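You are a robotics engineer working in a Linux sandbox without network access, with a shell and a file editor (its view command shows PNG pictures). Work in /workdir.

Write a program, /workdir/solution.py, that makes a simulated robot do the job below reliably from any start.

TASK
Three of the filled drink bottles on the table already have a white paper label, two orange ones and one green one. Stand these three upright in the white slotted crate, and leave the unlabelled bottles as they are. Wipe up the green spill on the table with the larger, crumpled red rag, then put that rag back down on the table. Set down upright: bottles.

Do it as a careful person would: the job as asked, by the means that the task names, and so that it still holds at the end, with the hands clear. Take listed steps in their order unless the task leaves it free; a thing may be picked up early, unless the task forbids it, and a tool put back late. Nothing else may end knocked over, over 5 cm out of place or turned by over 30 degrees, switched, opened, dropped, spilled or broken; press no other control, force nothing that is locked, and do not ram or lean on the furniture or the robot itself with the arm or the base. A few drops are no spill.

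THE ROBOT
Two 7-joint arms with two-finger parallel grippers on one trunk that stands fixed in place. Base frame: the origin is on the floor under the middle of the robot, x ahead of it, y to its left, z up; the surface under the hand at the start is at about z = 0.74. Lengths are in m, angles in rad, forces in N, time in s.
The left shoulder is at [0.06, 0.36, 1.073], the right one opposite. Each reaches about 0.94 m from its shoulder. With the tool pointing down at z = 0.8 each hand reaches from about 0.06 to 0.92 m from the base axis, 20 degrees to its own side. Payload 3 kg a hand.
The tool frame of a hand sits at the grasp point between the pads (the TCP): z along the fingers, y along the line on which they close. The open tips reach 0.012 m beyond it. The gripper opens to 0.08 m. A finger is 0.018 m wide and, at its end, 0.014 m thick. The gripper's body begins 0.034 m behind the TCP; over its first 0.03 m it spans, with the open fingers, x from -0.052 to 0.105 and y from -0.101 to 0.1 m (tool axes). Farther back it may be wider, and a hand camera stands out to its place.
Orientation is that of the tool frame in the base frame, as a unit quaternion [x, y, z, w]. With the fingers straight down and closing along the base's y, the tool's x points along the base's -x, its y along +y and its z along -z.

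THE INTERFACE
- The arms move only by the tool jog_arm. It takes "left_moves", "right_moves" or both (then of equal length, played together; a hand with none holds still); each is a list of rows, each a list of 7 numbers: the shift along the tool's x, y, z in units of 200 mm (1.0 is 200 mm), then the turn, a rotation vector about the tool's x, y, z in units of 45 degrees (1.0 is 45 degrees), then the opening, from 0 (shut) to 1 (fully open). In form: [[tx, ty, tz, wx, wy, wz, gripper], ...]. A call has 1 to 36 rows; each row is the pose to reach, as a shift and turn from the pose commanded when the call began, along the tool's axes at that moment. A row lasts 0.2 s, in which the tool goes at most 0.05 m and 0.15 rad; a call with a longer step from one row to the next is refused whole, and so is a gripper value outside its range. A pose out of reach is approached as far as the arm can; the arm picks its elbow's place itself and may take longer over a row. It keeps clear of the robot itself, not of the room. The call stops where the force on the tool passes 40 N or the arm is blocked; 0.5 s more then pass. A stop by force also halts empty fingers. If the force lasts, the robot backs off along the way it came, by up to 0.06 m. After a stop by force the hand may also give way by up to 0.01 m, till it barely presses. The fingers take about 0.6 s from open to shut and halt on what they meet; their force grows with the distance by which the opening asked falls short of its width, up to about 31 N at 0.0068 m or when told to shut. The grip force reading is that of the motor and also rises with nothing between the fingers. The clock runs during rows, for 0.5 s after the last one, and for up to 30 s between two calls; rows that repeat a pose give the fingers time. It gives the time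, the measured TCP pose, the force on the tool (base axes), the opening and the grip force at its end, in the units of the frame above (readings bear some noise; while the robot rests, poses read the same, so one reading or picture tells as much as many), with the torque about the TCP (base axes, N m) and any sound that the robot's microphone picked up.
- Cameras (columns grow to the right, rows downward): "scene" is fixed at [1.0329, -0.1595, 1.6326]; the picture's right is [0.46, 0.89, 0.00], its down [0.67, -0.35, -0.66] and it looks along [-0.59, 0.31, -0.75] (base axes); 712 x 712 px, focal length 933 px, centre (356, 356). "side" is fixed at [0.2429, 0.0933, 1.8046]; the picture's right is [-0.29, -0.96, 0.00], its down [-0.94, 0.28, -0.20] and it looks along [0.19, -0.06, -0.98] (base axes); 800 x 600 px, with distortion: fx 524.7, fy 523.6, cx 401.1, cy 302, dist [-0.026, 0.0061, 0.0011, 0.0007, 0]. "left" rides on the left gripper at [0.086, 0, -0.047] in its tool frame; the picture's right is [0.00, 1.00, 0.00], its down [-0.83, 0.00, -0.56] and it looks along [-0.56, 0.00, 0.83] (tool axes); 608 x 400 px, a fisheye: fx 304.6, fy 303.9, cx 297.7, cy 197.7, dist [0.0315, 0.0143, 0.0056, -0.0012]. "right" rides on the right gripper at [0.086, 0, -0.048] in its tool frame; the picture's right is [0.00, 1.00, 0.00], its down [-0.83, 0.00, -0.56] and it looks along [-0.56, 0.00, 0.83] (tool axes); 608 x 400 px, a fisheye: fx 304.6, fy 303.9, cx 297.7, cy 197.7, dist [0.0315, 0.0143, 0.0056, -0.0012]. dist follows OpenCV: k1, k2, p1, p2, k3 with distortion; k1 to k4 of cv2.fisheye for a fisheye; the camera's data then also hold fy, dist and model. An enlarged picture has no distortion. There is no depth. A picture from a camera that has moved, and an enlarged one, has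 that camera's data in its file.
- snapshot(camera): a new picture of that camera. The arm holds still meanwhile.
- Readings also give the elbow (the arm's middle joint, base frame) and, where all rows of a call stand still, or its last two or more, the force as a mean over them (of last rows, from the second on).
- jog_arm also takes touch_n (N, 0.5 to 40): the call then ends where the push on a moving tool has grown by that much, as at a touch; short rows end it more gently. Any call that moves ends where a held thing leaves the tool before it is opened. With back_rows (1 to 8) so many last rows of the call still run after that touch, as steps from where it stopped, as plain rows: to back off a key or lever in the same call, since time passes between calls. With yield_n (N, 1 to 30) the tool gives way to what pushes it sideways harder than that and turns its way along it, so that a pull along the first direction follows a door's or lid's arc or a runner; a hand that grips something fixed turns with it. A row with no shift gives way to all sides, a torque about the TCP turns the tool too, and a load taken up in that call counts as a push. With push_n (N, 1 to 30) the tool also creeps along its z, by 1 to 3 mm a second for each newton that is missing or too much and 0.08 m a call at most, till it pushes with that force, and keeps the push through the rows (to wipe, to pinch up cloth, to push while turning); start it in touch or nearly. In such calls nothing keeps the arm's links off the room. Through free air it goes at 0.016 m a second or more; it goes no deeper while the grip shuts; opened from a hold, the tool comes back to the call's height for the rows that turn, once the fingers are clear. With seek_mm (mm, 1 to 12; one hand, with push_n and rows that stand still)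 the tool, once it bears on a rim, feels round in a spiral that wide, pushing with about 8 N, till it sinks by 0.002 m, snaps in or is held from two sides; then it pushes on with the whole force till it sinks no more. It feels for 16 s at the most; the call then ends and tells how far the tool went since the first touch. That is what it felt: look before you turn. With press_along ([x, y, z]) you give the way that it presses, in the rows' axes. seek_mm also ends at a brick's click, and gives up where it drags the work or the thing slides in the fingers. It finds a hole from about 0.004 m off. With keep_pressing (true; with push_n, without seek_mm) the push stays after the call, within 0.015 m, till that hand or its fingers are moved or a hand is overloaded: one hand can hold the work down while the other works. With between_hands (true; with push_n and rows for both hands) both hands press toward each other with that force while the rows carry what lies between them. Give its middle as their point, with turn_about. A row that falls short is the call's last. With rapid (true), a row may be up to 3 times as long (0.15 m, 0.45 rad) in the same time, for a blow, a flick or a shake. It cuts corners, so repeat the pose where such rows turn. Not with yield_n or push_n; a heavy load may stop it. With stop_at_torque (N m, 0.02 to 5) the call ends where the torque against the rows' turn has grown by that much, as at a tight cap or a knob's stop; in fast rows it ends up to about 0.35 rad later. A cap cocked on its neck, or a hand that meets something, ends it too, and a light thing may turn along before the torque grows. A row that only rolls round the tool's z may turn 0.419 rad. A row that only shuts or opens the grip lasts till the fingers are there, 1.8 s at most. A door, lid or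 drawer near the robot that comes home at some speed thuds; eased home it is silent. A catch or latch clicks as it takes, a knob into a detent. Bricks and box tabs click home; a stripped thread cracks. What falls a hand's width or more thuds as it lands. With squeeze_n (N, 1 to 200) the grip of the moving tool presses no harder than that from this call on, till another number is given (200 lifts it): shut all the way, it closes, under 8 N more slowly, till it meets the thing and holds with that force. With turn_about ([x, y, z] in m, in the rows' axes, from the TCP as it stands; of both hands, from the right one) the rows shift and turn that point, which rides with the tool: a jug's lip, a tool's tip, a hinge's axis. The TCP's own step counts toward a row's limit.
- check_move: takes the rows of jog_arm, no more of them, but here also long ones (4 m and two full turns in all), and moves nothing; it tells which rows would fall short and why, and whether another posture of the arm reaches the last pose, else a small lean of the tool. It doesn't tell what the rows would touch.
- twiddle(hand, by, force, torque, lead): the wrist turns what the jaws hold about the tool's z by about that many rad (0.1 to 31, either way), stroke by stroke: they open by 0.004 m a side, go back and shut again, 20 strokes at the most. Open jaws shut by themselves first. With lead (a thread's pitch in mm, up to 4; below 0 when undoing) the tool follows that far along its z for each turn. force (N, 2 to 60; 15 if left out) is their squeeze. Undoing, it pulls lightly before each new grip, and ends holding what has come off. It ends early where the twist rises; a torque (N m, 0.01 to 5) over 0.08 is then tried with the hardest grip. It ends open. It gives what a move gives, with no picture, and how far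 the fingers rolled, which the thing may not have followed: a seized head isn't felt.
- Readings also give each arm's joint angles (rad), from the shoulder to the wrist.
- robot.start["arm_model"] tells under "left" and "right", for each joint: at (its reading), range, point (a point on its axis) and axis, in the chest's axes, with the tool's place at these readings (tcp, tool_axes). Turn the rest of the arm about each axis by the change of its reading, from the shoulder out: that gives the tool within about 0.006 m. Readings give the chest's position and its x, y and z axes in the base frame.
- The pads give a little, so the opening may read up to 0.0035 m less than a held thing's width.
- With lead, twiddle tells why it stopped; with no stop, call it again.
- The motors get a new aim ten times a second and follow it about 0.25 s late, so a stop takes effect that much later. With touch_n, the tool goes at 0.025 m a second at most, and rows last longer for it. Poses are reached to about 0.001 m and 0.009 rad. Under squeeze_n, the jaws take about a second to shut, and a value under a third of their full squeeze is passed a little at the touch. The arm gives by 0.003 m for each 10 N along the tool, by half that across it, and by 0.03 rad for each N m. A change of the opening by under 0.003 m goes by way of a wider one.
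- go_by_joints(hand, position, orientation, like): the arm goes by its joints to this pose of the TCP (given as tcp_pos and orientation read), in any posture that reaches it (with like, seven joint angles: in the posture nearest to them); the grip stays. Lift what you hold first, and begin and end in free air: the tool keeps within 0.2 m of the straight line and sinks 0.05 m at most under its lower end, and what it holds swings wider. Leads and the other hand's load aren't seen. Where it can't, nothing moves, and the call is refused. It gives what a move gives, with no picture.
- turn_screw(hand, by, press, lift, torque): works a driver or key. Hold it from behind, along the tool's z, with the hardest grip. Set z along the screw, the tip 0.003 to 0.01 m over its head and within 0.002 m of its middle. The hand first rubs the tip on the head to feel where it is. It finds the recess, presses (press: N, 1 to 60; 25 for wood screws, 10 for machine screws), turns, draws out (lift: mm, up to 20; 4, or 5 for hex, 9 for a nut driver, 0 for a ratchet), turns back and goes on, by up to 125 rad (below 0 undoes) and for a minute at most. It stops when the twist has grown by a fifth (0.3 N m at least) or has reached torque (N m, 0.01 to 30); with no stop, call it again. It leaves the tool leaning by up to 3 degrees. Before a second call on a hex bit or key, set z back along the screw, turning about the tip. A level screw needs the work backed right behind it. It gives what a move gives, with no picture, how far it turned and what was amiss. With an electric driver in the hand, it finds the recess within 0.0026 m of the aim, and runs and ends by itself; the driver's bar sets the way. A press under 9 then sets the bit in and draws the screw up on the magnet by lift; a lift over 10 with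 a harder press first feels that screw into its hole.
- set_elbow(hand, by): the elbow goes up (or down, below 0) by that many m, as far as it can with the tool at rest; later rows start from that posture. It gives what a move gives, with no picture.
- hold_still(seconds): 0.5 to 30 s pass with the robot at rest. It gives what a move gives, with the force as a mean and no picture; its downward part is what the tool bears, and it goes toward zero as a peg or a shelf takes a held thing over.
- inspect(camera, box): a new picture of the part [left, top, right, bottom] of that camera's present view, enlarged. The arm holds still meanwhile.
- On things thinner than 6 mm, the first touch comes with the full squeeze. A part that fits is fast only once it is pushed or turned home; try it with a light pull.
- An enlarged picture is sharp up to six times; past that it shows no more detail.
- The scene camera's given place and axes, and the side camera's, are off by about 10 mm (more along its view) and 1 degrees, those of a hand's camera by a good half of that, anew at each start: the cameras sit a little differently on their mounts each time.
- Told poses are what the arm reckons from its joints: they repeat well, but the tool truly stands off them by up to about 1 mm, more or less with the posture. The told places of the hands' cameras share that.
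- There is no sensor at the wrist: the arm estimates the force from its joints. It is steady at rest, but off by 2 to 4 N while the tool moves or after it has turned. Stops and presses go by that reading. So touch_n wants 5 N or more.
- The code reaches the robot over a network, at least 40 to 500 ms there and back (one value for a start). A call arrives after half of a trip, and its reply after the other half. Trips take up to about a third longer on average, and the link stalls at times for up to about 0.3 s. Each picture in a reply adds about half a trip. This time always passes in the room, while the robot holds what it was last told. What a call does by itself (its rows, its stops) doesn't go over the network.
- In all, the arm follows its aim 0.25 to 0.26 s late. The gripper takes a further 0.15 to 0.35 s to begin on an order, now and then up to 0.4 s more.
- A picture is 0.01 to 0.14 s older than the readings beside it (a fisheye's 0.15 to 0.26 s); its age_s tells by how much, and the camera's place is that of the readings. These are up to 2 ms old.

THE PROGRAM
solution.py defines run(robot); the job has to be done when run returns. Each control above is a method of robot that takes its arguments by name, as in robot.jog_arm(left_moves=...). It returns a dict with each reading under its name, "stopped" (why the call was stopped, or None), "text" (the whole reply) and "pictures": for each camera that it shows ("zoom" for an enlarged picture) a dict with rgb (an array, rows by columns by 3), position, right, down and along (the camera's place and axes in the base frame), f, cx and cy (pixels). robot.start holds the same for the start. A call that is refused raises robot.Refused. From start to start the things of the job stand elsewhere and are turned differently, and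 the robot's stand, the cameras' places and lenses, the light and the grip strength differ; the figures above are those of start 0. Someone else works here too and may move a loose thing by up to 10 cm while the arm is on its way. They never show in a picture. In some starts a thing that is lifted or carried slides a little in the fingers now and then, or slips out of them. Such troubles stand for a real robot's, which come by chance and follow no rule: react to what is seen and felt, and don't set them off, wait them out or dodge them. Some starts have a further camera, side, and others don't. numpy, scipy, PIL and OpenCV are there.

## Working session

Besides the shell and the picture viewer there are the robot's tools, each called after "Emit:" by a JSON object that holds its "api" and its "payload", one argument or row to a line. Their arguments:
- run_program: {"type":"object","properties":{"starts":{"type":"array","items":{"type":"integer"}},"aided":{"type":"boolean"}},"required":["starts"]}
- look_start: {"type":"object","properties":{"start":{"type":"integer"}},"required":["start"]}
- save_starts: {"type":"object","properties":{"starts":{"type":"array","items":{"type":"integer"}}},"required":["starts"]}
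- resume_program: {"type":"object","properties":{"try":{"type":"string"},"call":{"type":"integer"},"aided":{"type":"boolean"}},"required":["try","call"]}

Start 0 reads:
time: 0.0
left_tcp_pos: [0.5135, 0.218, 1.0312]
left_orientation: [0.0, 1.0, 0.0, 0.0]
left_ft_force: [0.0, 0.0, 0.0]
left_moment: [0.0, 0.0, 0.0]
left_opening: 0.0801
left_gripper_force: 0.2
left_joint angles: [0.202, -0.168, 0.099, 2.37, 0.021, 0.939, 0.288]
left_elbow: [0.0861, 0.3458, 1.398]
right_tcp_pos: [0.4956, -0.1508, 1.0524]
right_orientation: [-0.001, 1.0, 0.0, 0.0]
right_ft_force: [0.0, 0.0, 0.0]
right_moment: [0.0, 0.0, 0.0]
right_opening: 0.0801
right_gripper_force: 0.1
right_joint angles: [0.347, -0.169, 0.098, 2.313, 0.019, 0.998, 0.431]
right_elbow: [0.0829, -0.3432, 1.398]
chest position: [0.0002, 0.0001, 1.0731]
chest axes: [[1.0, 0.0, 0.0], [0.0, 1.0, 0.0], [0.0, 0.0, 1.0]]
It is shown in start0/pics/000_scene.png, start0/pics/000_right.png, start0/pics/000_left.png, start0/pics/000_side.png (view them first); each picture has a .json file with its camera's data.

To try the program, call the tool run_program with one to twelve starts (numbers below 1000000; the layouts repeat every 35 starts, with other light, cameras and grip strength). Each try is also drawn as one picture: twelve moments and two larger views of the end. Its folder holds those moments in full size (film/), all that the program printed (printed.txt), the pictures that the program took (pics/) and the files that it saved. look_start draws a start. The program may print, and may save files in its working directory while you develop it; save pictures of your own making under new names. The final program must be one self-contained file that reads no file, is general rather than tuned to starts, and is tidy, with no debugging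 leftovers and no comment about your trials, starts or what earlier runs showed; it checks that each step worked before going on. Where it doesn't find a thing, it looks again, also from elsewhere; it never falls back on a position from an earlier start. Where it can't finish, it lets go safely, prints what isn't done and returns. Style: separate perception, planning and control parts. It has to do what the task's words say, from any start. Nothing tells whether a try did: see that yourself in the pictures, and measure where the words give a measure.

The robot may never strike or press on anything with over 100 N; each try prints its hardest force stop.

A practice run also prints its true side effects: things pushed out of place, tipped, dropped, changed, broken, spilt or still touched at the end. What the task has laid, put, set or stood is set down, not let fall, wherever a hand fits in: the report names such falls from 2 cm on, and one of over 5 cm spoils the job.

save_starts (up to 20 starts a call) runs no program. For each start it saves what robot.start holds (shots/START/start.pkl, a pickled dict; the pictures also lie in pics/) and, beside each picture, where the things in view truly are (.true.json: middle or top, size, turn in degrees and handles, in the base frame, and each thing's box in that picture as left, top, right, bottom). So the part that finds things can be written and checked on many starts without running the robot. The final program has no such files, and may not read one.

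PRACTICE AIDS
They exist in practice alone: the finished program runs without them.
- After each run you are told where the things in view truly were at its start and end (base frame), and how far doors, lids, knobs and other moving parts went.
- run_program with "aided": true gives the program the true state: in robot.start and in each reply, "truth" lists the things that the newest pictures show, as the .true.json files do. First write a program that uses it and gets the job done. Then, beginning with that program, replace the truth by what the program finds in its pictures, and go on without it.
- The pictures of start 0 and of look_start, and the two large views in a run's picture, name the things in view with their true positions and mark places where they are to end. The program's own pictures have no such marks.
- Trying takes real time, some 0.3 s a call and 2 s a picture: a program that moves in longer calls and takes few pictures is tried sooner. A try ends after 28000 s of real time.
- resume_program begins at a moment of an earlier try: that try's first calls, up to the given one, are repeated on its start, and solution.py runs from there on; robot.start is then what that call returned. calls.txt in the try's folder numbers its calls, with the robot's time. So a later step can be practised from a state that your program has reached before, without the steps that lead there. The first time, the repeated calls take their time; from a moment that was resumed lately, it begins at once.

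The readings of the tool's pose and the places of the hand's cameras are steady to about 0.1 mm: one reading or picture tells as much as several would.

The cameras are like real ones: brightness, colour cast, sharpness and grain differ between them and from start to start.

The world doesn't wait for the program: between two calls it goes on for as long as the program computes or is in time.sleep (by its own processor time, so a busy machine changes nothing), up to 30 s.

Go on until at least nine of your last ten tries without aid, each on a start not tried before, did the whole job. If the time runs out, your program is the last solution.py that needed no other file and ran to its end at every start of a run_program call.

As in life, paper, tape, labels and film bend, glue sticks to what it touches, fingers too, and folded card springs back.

```bash
cd /workdir; ls -laR . | head -50; cat start0/pics/*.json; nproc; free -g; python3 -c "import cv2, numpy, scipy; print(cv2.__version__, numpy.__version__, scipy.__version__)"; python3 --version; pip list 2>/dev/null
```

```text
.:
total 16
drwxr-xr-x  4 agent agent 4096 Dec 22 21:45 .
drwxr-xr-x 22 root  root  4096 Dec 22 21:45 ..
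drwxr-xr-x  2 agent agent 4096 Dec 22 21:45 pics
drwxr-xr-x  3 agent agent 4096 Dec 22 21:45 start0

./pics:
total 8
drwxr-xr-x 2 agent agent 4096 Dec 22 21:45 .
drwxr-xr-x 4 agent agent 4096 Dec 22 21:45 ..

./start0:
total 12
drwxr-xr-x 3 agent agent 4096 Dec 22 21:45 .
drwxr-xr-x 4 agent agent 4096 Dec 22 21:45 ..
drwxr-xr-x 2 agent agent 4096 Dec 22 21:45 pics

./start0/pics:
total 2096
drwxr-xr-x 2 agent agent   4096 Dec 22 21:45 .
drwxr-xr-x 3 agent agent   4096 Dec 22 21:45 ..
-rw-r--r-- 1 agent agent    269 Jan  1  1970 000_left.json
-rw-r--r-- 1 agent agent 388594 Jan  1  1970 000_left.png
-rw-r--r-- 1 agent agent    272 Jan  1  1970 000_right.json
-rw-r--r-- 1 agent agent 383955 Jan  1  1970 000_right.png
-rw-r--r-- 1 agent agent    196 Jan  1  1970 000_scene.json
-rw-r--r-- 1 agent agent 755126 Jan  1  1970 000_scene.png
-rw-r--r-- 1 agent agent    273 Jan  1  1970 000_side.json
-rw-r--r-- 1 agent agent 586627 Jan  1  1970 000_side.png
{"position": [0.427, 0.2183, 1.0791], "right": [0.0027, 1.0, 0.0004], "down": [0.8265, -0.0025, 0.563], "along": [0.563, -0.0012, -0.8265], "f": 304.6, "cx": 297.7, "cy": 197.7, "fy": 303.9, "dist": [0.0315, 0.0143, 0.0056, -0.0012], "model": "fisheye", "age_s": 0.223}{"position": [0.4087, -0.1508, 1.0998], "right": [0.0018, 1.0, 0.0005], "down": [0.8268, -0.0018, 0.5625], "along": [0.5626, -0.0007, -0.8268], "f": 304.6, "cx": 297.7, "cy": 197.7, "fy": 303.9, "dist": [0.0315, 0.0143, 0.0056, -0.0012], "model": "fisheye", "age_s": 0.18}{"position": [1.0329, -0.1595, 1.6326], "right": [0.464, 0.8858, 0.0], "down": [0.665, -0.3483, -0.6606], "along": [-0.5852, 0.3065, -0.7507], "f": 933.2, "cx": 356.0, "cy": 356.0, "age_s": 0.063}{"position": [0.2429, 0.0933, 1.8046], "right": [-0.2877, -0.9577, 0.0], "down": [-0.9386, 0.282, -0.1991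], "along": [0.1906, -0.0573, -0.98], "f": 524.7, "cx": 401.1, "cy": 302.0, "fy": 523.6, "dist": [-0.026, 0.0061, 0.0011, 0.0007, 0], "model": "radial", "age_s": 0.095}2
               total        used        free      shared  buff/cache   available
Mem:               3           0           3           0           0           3
Swap:              0           0           0
4.12.0 2.3.5 1.16.1
Python 3.13.15
```

View /workdir/start0/pics/000_scene.png

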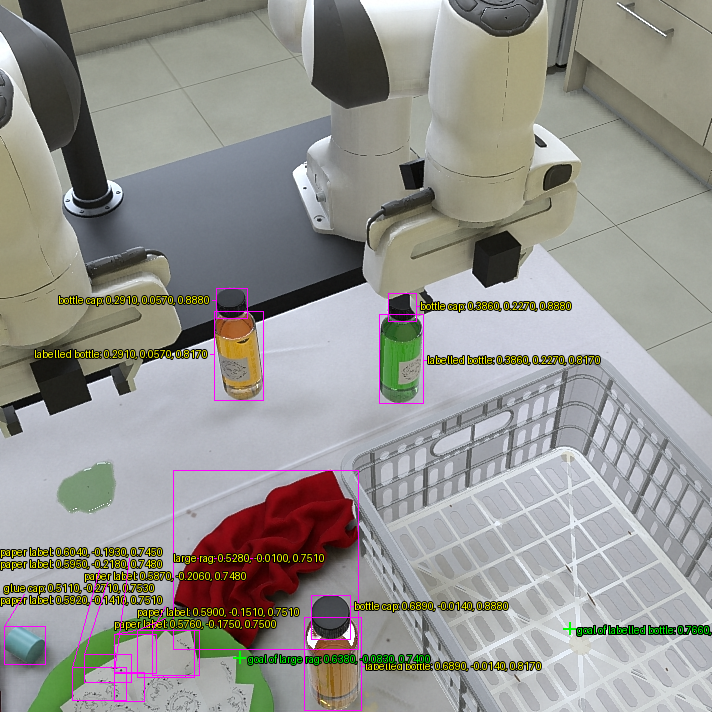

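View /workdir/start0/pics/000_side.png

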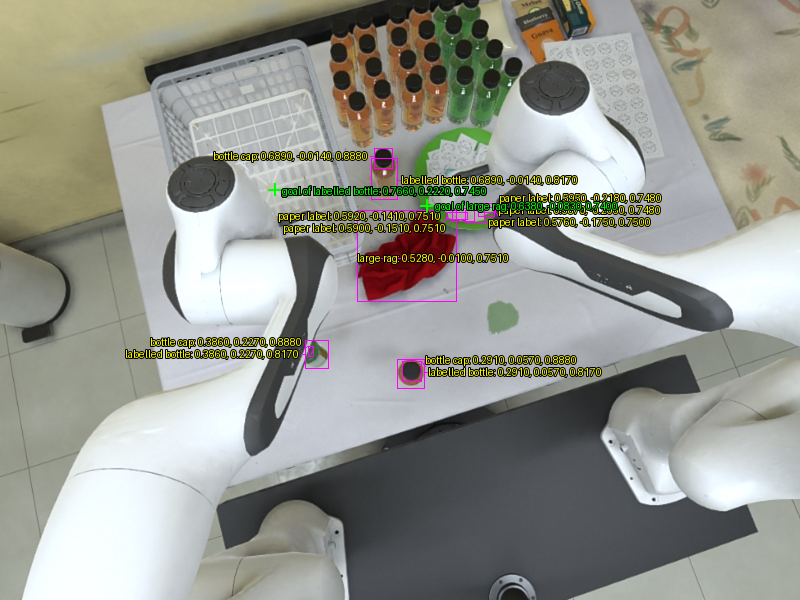

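View /workdir/start0/pics/000_left.png

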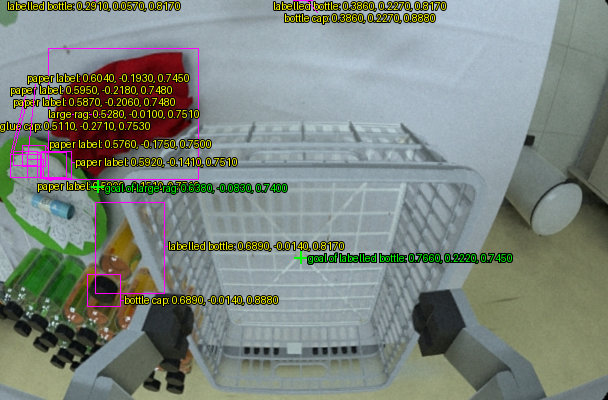

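View /workdir/start0/pics/000_right.png

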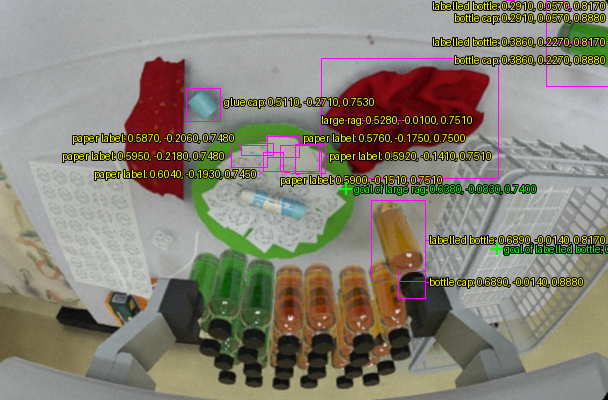

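Emit:
{"api": "save_starts", "payload": {
  "starts": [0,1,2,3,4,5,6,7,8,9,10,11,12,13,14,15,16,17,18,19]
}}

```text
shots/0: start.pkl, pics/000_scene.true.json, pics/000_right.true.json, pics/000_left.true.json, pics/000_side.true.json
shots/1: start.pkl, pics/000_scene.true.json, pics/000_right.true.json, pics/000_left.true.json, pics/000_side.true.json
shots/2: start.pkl, pics/000_scene.true.json, pics/000_right.true.json, pics/000_left.true.json, pics/000_side.true.json
shots/3: start.pkl, pics/000_scene.true.json, pics/000_right.true.json, pics/000_left.true.json, pics/000_side.true.json
shots/4: start.pkl, pics/000_scene.true.json, pics/000_right.true.json, pics/000_left.true.json, pics/000_side.true.json
shots/5: start.pkl, pics/000_scene.true.json, pics/000_right.true.json, pics/000_left.true.json, pics/000_side.true.json
shots/6: start.pkl, pics/000_scene.true.json, pics/000_right.true.json, pics/000_left.true.json, pics/000_side.true.json
shots/7: start.pkl, pics/000_scene.true.json, pics/000_right.true.json, pics/000_left.true.json, pics/000_side.true.json
shots/8: start.pkl, pics/000_scene.true.json, pics/000_right.true.json, pics/000_left.true.json, pics/000_side.true.json
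shots/9: start.pkl, pics/000_scene.true.json, pics/000_right.true.json, pics/000_left.true.json, pics/000_side.true.json
shots/10: start.pkl, pics/000_scene.true.json, pics/000_right.true.json, pics/000_left.true.json, pics/000_side.true.json
shots/11: start.pkl, pics/000_scene.true.json, pics/000_right.true.json, pics/000_left.true.json, pics/000_side.true.json
shots/12: start.pkl, pics/000_scene.true.json, pics/000_right.true.json, pics/000_left.true.json, pics/000_side.true.json
shots/13: start.pkl, pics/000_scene.true.json, pics/000_right.true.json, pics/000_left.true.json, pics/000_side.true.json
shots/14: start.pkl, pics/000_scene.true.json, pics/000_right.true.json, pics/000_left.true.json, pics/000_side.true.json
shots/15: start.pkl, pics/000_scene.true.json, pics/000_right.true.json, pics/000_left.true.json, pics/000_side.true.json
shots/16: start.pkl, pics/000_scene.true.json, pics/000_right.true.json, pics/000_left.true.json, pics/000_side.true.json
shots/17: start.pkl, pics/000_scene.true.json, pics/000_right.true.json, pics/000_left.true.json, pics/000_side.true.json
shots/18: start.pkl, pics/000_scene.true.json, pics/000_right.true.json, pics/000_left.true.json, pics/000_side.true.json
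shots/19: start.pkl, pics/000_scene.true.json, pics/000_right.true.json, pics/000_left.true.json, pics/000_side.true.json
```

```bash
cd /workdir; ls -la shots/0 shots/0/pics; cat shots/0/pics/000_side.true.json; echo; cat shots/0/pics/000_scene.true.json; python3 -c "
import pickle
d=pickle.load(open('shots/0/start.pkl','rb'))
for k,v in d.items():
    if k=='pictures':
        for c,p in v.items(): print(c,{a:(b.shape if a=='rgb' else b) for a,b in p.items()})
    else: print(k,repr(v))
"
```

```text
shots/0:
total 4336
drwxr-xr-x  3 agent agent    4096 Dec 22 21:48 .
drwxr-xr-x 22 agent agent    4096 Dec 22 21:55 ..
drwxr-xr-x  2 agent agent    4096 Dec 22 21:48 pics
-rw-r--r--  1 agent agent 4425388 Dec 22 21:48 start.pkl

shots/0/pics:
total 2088
drwxr-xr-x 2 agent agent   4096 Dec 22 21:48 .
drwxr-xr-x 3 agent agent   4096 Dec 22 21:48 ..
-rw-r--r-- 1 agent agent    269 Jan  1  1970 000_left.json
-rw-r--r-- 1 agent agent 385646 Jan  1  1970 000_left.png
-rw-r--r-- 1 agent agent   3767 Jan  1  1970 000_left.true.json
-rw-r--r-- 1 agent agent    272 Jan  1  1970 000_right.json
-rw-r--r-- 1 agent agent 374936 Jan  1  1970 000_right.png
-rw-r--r-- 1 agent agent   3810 Jan  1  1970 000_right.true.json
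-rw-r--r-- 1 agent agent    196 Jan  1  1970 000_scene.json
-rw-r--r-- 1 agent agent 739651 Jan  1  1970 000_scene.png
-rw-r--r-- 1 agent agent   3810 Jan  1  1970 000_scene.true.json
-rw-r--r-- 1 agent agent    273 Jan  1  1970 000_side.json
-rw-r--r-- 1 agent agent 588083 Jan  1  1970 000_side.png
-rw-r--r-- 1 agent agent   3757 Jan  1  1970 000_side.true.json
{"time_s": 0.0, "things": [{"name": "labelled bottle", "centre": [0.291, 0.057, 0.817], "size": [0.05, 0.048, 0.154], "yaw": 49.0, "tilt": 0, "foot_top_z": [0.74, 0.894], "box": [397, 359, 424, 388]}, {"name": "white crate", "top": [0.766, 0.222, 0.745], "size": [0.264, 0.402], "yaw": -90.0}, {"name": "labelled bottle", "centre": [0.386, 0.227, 0.817], "size": [0.05, 0.048, 0.154], "yaw": 102.0, "tilt": 0, "foot_top_z": [0.74, 0.894], "box": [305, 340, 328, 368]}, {"name": "labelled bottle", "centre": [0.689, -0.014, 0.817], "size": [0.05, 0.048, 0.154], "yaw": 177.0, "tilt": 0, "foot_top_z": [0.74, 0.894], "box": [371, 158, 397, 199]}, {"name": "large rag", "centre": [0.528, -0.01, 0.751], "corners": [[0.616, -0.079, 0.748], [0.548, 0.091, 0.747], [0.462, 0.093, 0.751], [0.536, -0.123, 0.751]], "top_z": 0.77, "own_corners": [[0.488, 0.087, 0.74], [0.545, -0.105, 0.74], [0.597, -0.085, 0.74], [0.542, 0.089, 0.74]], "lies_open": 0.43, "box": [357, 210, 456, 301]}, {"name": "white work table", "top": [0.638, -0.083, 0.74], "size": [1.217, 0.855], "yaw": -90.0}, {"name": "bottle cap", "centre": [0.386, 0.227, 0.888], "size": [0.033, 0.033, 0.018], "yaw": 102.0, "tilt": 0, "foot_top_z": [0.879, 0.897], "box": [308, 346, 313, 356]}, {"name": "bottle cap", "centre": [0.689, -0.014, 0.888], "size": [0.033, 0.033, 0.018], "yaw": 177.0, "tilt": 0, "foot_top_z": [0.879, 0.897], "box": [374, 148, 392, 168]}, {"name": "bottle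 cap", "centre": [0.291, 0.057, 0.888], "size": [0.033, 0.033, 0.018], "yaw": 49.0, "tilt": 0, "foot_top_z": [0.879, 0.897], "box": [402, 361, 421, 381]}, {"name": "paper label", "centre": [0.576, -0.175, 0.75], "corners": [[0.598, -0.157, 0.746], [0.56, -0.152, 0.756], [0.555, -0.192, 0.756], [0.593, -0.197, 0.745]], "top_z": 0.756, "own_corners": [[0.555, -0.192, 0.756], [0.56, -0.152, 0.756], [0.598, -0.157, 0.746], [0.593, -0.197, 0.745]], "lies_open": 1.0, "box": [465, 210, 484, 222]}, {"name": "paper label", "centre": [0.59, -0.151, 0.751], "corners": [[0.616, -0.162, 0.746], [0.602, -0.126, 0.752], [0.566, -0.141, 0.761], [0.578, -0.177, 0.749]], "top_z": 0.761, "own_corners": [[0.566, -0.141, 0.761], [0.602, -0.126, 0.752], [0.616, -0.162, 0.746], [0.578, -0.177, 0.749]], "lies_open": 1.0, "box": [452, 208, 474, 221]}, {"name": "paper label", "centre": [0.592, -0.141, 0.751], "corners": [[0.615, -0.126, 0.748], [0.578, -0.119, 0.762], [0.568, -0.157, 0.753], [0.607, -0.165, 0.745]], "top_z": 0.762, "own_corners": [[0.607, -0.165, 0.745], [0.615, -0.126, 0.748], [0.578, -0.119, 0.762], [0.568, -0.157, 0.753]], "lies_open": 1.0, "box": [447, 212, 467, 219]}, {"name": "glue cap", "centre": [0.511, -0.271, 0.753], "size": [0.026, 0.026, 0.03], "yaw": -56.0, "tilt": 90, "foot_top_z": [0.735, 0.77]}, {"name": "paper label", "centre": [0.587, -0.206, 0.748], "corners": [[0.609, -0.223, 0.746], [0.604, -0.184, 0.743], [0.566, -0.188, 0.753], [0.57, -0.228, 0.753]], "top_z": 0.753, "own_corners": [[0.566, -0.188, 0.753], [0.57, -0.228, 0.753], [0.609, -0.223, 0.746], [0.604, -0.184, 0.743]], "lies_open": 1.0, "box": [478, 207, 494, 216]}, {"name": "paper label", "centre": [0.595, -0.218, 0.748], "corners": [[0.619, -0.233, 0.746], [0.609, -0.194, 0.745], [0.571, -0.204, 0.751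], [0.581, -0.242, 0.753]], "top_z": 0.753, "own_corners": [[0.571, -0.204, 0.751], [0.581, -0.242, 0.753], [0.619, -0.233, 0.746], [0.609, -0.194, 0.745]], "lies_open": 1.0, "box": [481, 203, 495, 212]}, {"name": "paper label", "centre": [0.604, -0.193, 0.745], "corners": [[0.63, -0.182, 0.743], [0.593, -0.167, 0.746], [0.579, -0.205, 0.75], [0.616, -0.219, 0.744]], "top_z": 0.75, "own_corners": [[0.616, -0.219, 0.744], [0.579, -0.205, 0.75], [0.593, -0.167, 0.746], [0.63, -0.182, 0.743]], "lies_open": 1.0}]}
{"time_s": 0.0, "things": [{"name": "labelled bottle", "centre": [0.291, 0.057, 0.817], "size": [0.05, 0.048, 0.154], "yaw": 49.0, "tilt": 0, "foot_top_z": [0.74, 0.894], "box": [214, 311, 263, 400]}, {"name": "white crate", "top": [0.766, 0.222, 0.745], "size": [0.264, 0.402], "yaw": -90.0}, {"name": "labelled bottle", "centre": [0.386, 0.227, 0.817], "size": [0.05, 0.048, 0.154], "yaw": 102.0, "tilt": 0, "foot_top_z": [0.74, 0.894], "box": [379, 314, 423, 403]}, {"name": "labelled bottle", "centre": [0.689, -0.014, 0.817], "size": [0.05, 0.048, 0.154], "yaw": 177.0, "tilt": 0, "foot_top_z": [0.74, 0.894], "box": [304, 617, 361, 710]}, {"name": "large rag", "centre": [0.528, -0.01, 0.751], "corners": [[0.616, -0.079, 0.748], [0.548, 0.091, 0.747], [0.462, 0.093, 0.751], [0.536, -0.123, 0.751]], "top_z": 0.77, "own_corners": [[0.488, 0.087, 0.74], [0.545, -0.105, 0.74], [0.597, -0.085, 0.74], [0.542, 0.089, 0.74]], "lies_open": 0.43, "box": [173, 470, 358, 649]}, {"name": "white work table", "top": [0.638, -0.083, 0.74], "size": [1.217, 0.855], "yaw": -90.0}, {"name": "bottle cap", "centre": [0.386, 0.227, 0.888], "size": [0.033, 0.033, 0.018], "yaw": 102.0, "tilt": 0, "foot_top_z": [0.879, 0.897], "box": [388, 293, 416, 321]}, {"name": "bottle cap", "centre": [0.689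, -0.014, 0.888], "size": [0.033, 0.033, 0.018], "yaw": 177.0, "tilt": 0, "foot_top_z": [0.879, 0.897], "box": [311, 595, 350, 639]}, {"name": "bottle cap", "centre": [0.291, 0.057, 0.888], "size": [0.033, 0.033, 0.018], "yaw": 49.0, "tilt": 0, "foot_top_z": [0.879, 0.897], "box": [216, 288, 247, 318]}, {"name": "paper label", "centre": [0.576, -0.175, 0.75], "corners": [[0.598, -0.157, 0.746], [0.56, -0.152, 0.756], [0.555, -0.192, 0.756], [0.593, -0.197, 0.745]], "top_z": 0.756, "own_corners": [[0.555, -0.192, 0.756], [0.56, -0.152, 0.756], [0.598, -0.157, 0.746], [0.593, -0.197, 0.745]], "lies_open": 1.0, "box": [114, 634, 156, 673]}, {"name": "paper label", "centre": [0.59, -0.151, 0.751], "corners": [[0.616, -0.162, 0.746], [0.602, -0.126, 0.752], [0.566, -0.141, 0.761], [0.578, -0.177, 0.749]], "top_z": 0.761, "own_corners": [[0.566, -0.141, 0.761], [0.602, -0.126, 0.752], [0.616, -0.162, 0.746], [0.578, -0.177, 0.749]], "lies_open": 1.0, "box": [137, 630, 194, 677]}, {"name": "paper label", "centre": [0.592, -0.141, 0.751], "corners": [[0.615, -0.126, 0.748], [0.578, -0.119, 0.762], [0.568, -0.157, 0.753], [0.607, -0.165, 0.745]], "top_z": 0.762, "own_corners": [[0.607, -0.165, 0.745], [0.615, -0.126, 0.748], [0.578, -0.119, 0.762], [0.568, -0.157, 0.753]], "lies_open": 1.0, "box": [152, 630, 199, 675]}, {"name": "glue cap", "centre": [0.511, -0.271, 0.753], "size": [0.026, 0.026, 0.03], "yaw": -56.0, "tilt": 90, "foot_top_z": [0.735, 0.77], "box": [4, 626, 45, 664]}, {"name": "paper label", "centre": [0.587, -0.206, 0.748], "corners": [[0.609, -0.223, 0.746], [0.604, -0.184, 0.743], [0.566, -0.188, 0.753], [0.57, -0.228, 0.753]], "top_z": 0.753, "own_corners": [[0.566, -0.188, 0.753], [0.57, -0.228, 0.753], [0.609, -0.223, 0.746], [0.604, -0.184, 0.743]], "lies_open":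 1.0, "box": [84, 654, 131, 682]}, {"name": "paper label", "centre": [0.595, -0.218, 0.748], "corners": [[0.619, -0.233, 0.746], [0.609, -0.194, 0.745], [0.571, -0.204, 0.751], [0.581, -0.242, 0.753]], "top_z": 0.753, "own_corners": [[0.571, -0.204, 0.751], [0.581, -0.242, 0.753], [0.619, -0.233, 0.746], [0.609, -0.194, 0.745]], "lies_open": 1.0, "box": [72, 667, 126, 700]}, {"name": "paper label", "centre": [0.604, -0.193, 0.745], "corners": [[0.63, -0.182, 0.743], [0.593, -0.167, 0.746], [0.579, -0.205, 0.75], [0.616, -0.219, 0.744]], "top_z": 0.75, "own_corners": [[0.616, -0.219, 0.744], [0.579, -0.205, 0.75], [0.593, -0.167, 0.746], [0.63, -0.182, 0.743]], "lies_open": 1.0, "box": [114, 672, 144, 701]}]}stopped None
text 'time: 0.0\nleft_tcp_pos: [0.5135, 0.218, 1.0312]\nleft_orientation: [0.0, 1.0, 0.0, 0.0]\nleft_ft_force: [0.0, 0.0, 0.0]\nleft_moment: [0.0, 0.0, 0.0]\nleft_opening: 0.0801\nleft_gripper_force: 0.2\nleft_joint angles: [0.202, -0.168, 0.099, 2.37, 0.021, 0.939, 0.288]\nleft_elbow: [0.0861, 0.3458, 1.398]\nright_tcp_pos: [0.4956, -0.1508, 1.0524]\nright_orientation: [-0.001, 1.0, 0.0, 0.0]\nright_ft_force: [0.0, 0.0, 0.0]\nright_moment: [0.0, 0.0, 0.0]\nright_opening: 0.0801\nright_gripper_force: 0.1\nright_joint angles: [0.347, -0.169, 0.098, 2.313, 0.019, 0.998, 0.431]\nright_elbow: [0.0829, -0.3432, 1.398]\nchest position: [0.0002, 0.0001, 1.0731]\nchest axes: [[1.0, 0.0, 0.0], [0.0, 1.0, 0.0], [0.0, 0.0, 1.0]]'
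time 0.0
left_tcp_pos [0.5135, 0.218, 1.0312]
left_orientation [0.0, 1.0, 0.0, 0.0]
left_ft_force [0.0, 0.0, 0.0]
left_moment [0.0, 0.0, 0.0]
left_opening 0.0801
left_gripper_force 0.2
left_joint angles [0.202, -0.168, 0.099, 2.37, 0.021, 0.939, 0.288]
left_elbow [0.0861, 0.3458, 1.398]
right_tcp_pos [0.4956, -0.1508, 1.0524]
right_orientation [-0.001, 1.0, 0.0, 0.0]
right_ft_force [0.0, 0.0, 0.0]
right_moment [0.0, 0.0, 0.0]
right_opening 0.0801
right_gripper_force 0.1
right_joint angles [0.347, -0.169, 0.098, 2.313, 0.019, 0.998, 0.431]
right_elbow [0.0829, -0.3432, 1.398]
chest position [0.0002, 0.0001, 1.0731]
chest axes [[1.0, 0.0, 0.0], [0.0, 1.0, 0.0], [0.0, 0.0, 1.0]]
scene {'position': array([ 1.0329, -0.1595,  1.6326]), 'right': array([0.464 , 0.8858, 0.    ]), 'down': array([ 0.665 , -0.3483, -0.6606]), 'along': array([-0.5852,  0.3065, -0.7507]), 'f': 933.2, 'cx': 356.0, 'cy': 356.0, 'age_s': 0.063, 'rgb': (712, 712, 3)}
right {'position': array([ 0.4087, -0.1508,  1.0998]), 'right': array([1.8e-03, 1.0e+00, 5.0e-04]), 'down': array([ 0.8268, -0.0018,  0.5625]), 'along': array([ 5.626e-01, -7.000e-04, -8.268e-01]), 'f': 304.6, 'cx': 297.7, 'cy': 197.7, 'fy': 303.9, 'dist': array([ 0.0315,  0.0143,  0.0056, -0.0012]), 'model': 'fisheye', 'age_s': 0.18, 'rgb': (400, 608, 3)}
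left {'position': array([0.427 , 0.2183, 1.0791]), 'right': array([2.7e-03, 1.0e+00, 4.0e-04]), 'down': array([ 0.8265, -0.0025,  0.563 ]), 'along': array([ 0.563 , -0.0012, -0.8265]), 'f': 304.6, 'cx': 297.7, 'cy': 197.7, 'fy': 303.9, 'dist': array([ 0.0315,  0.0143,  0.0056, -0.0012]), 'model': 'fisheye', 'age_s': 0.223, 'rgb': (400, 608, 3)}
side {'position': array([0.2429, 0.0933, 1.8046]), 'right': array([-0.2877, -0.9577,  0.    ]), 'down': array([-0.9386,  0.282 , -0.1991]), 'along': array([ 0.1906, -0.0573, -0.98  ]), 'f': 524.7, 'cx': 401.1, 'cy': 302.0, 'fy': 523.6, 'dist': array([-0.026 ,  0.0061,  0.0011,  0.0007,  0.    ]), 'model': 'radial', 'age_s': 0.095, 'rgb': (600, 800, 3)}
arm_model {'left': {'at': [0.20176, -0.16842, 0.09966, 2.36998, 0.02059, 0.93969, 0.28763], 'range': [[-2.86234, 2.86234], [-1.72788, 1.72788], [-2.86234, 2.86234], [0.10472, 3.03687], [-2.86234, 2.86234], [-0.57596, 3.12414], [-3.64774, 2.07694]], 'point': [[0.06, 0.36, 0.0], [0.06, 0.36, 0.0], [0.0081, 0.3706, 0.3115], [0.0858, 0.3463, 0.3253], [0.4291, 0.2429, 0.1651], [0.4291, 0.2429, 0.1651], [0.5135, 0.218, 0.0581]], 'axis': [[0.0, 0.0, -1.0], [0.2003, 0.9797, 0.0], [0.1642, -0.0336, -0.9859], [0.2955, 0.9552, 0.0167], [-0.7739, 0.2291, 0.5904], [0.2839, 0.9589, 0.0001], [0.0005, -0.0002, 1.0]], 'slides': [False, False, False, False, False, False, False], 'tcp': [0.5134, 0.218, -0.0419], 'tool_axes': [[-1.0, 0.0002, 0.0005], [0.0002, 1.0, 0.0002], [-0.0005, 0.0002, -1.0]]}, 'right': {'at': [0.34662, -0.17017, 0.09791, 2.31308, 0.02007, 0.9985, 0.43145], 'range': [[-2.86234, 2.86234], [-1.72788, 1.72788], [-2.86234, 2.86234], [0.10472, 3.03687], [-2.86234, 2.86234], [-0.57596, 3.12414], [-3.64774, 2.07694]], 'point': [[0.06, -0.36, 0.0], [0.06, -0.36, 0.0], [0.0097, -0.3782, 0.3114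], [0.083, -0.3431, 0.3253], [0.4159, -0.1876, 0.1865], [0.4159, -0.1876, 0.1865], [0.4958, -0.1508, 0.0794]], 'axis': [[0.0, 0.0, 1.0], [-0.3397, 0.9405, 0.0], [-0.1592, -0.0575, 0.9856], [-0.4288, 0.9033, -0.0166], [0.763, 0.3522, -0.5421], [-0.419, 0.908, 0.0002], [-0.0006, 0.0, -1.0]], 'slides': [False, False, False, False, False, False, False], 'tcp': [0.4957, -0.1508, -0.0206], 'tool_axes': [[-1.0, -0.001, 0.0006], [-0.001, 1.0, 0.0], [-0.0006, 0.0, -1.0]]}}
```

Emit:
{"api": "save_starts", "payload": {
  "starts": [20,21,22,23,24,25,26,27,28,29,30,31,32,33,34]
}}

```text
shots/20: start.pkl, pics/000_scene.true.json, pics/000_right.true.json, pics/000_left.true.json, pics/000_side.true.json
shots/21: start.pkl, pics/000_scene.true.json, pics/000_right.true.json, pics/000_left.true.json, pics/000_side.true.json
shots/22: start.pkl, pics/000_scene.true.json, pics/000_right.true.json, pics/000_left.true.json, pics/000_side.true.json
shots/23: start.pkl, pics/000_scene.true.json, pics/000_right.true.json, pics/000_left.true.json, pics/000_side.true.json
shots/24: start.pkl, pics/000_scene.true.json, pics/000_right.true.json, pics/000_left.true.json, pics/000_side.true.json
shots/25: start.pkl, pics/000_scene.true.json, pics/000_right.true.json, pics/000_left.true.json, pics/000_side.true.json
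shots/26: start.pkl, pics/000_scene.true.json, pics/000_right.true.json, pics/000_left.true.json, pics/000_side.true.json
shots/27: start.pkl, pics/000_scene.true.json, pics/000_right.true.json, pics/000_left.true.json, pics/000_side.true.json
shots/28: start.pkl, pics/000_scene.true.json, pics/000_right.true.json, pics/000_left.true.json, pics/000_side.true.json
shots/29: start.pkl, pics/000_scene.true.json, pics/000_right.true.json, pics/000_left.true.json, pics/000_side.true.json
shots/30: start.pkl, pics/000_scene.true.json, pics/000_right.true.json, pics/000_left.true.json, pics/000_side.true.json
shots/31: start.pkl, pics/000_scene.true.json, pics/000_right.true.json, pics/000_left.true.json, pics/000_side.true.json
shots/32: start.pkl, pics/000_scene.true.json, pics/000_right.true.json, pics/000_left.true.json, pics/000_side.true.json
shots/33: start.pkl, pics/000_scene.true.json, pics/000_right.true.json, pics/000_left.true.json, pics/000_side.true.json
shots/34: start.pkl, pics/000_scene.true.json, pics/000_right.true.json, pics/000_left.true.json, pics/000_side.true.json
```

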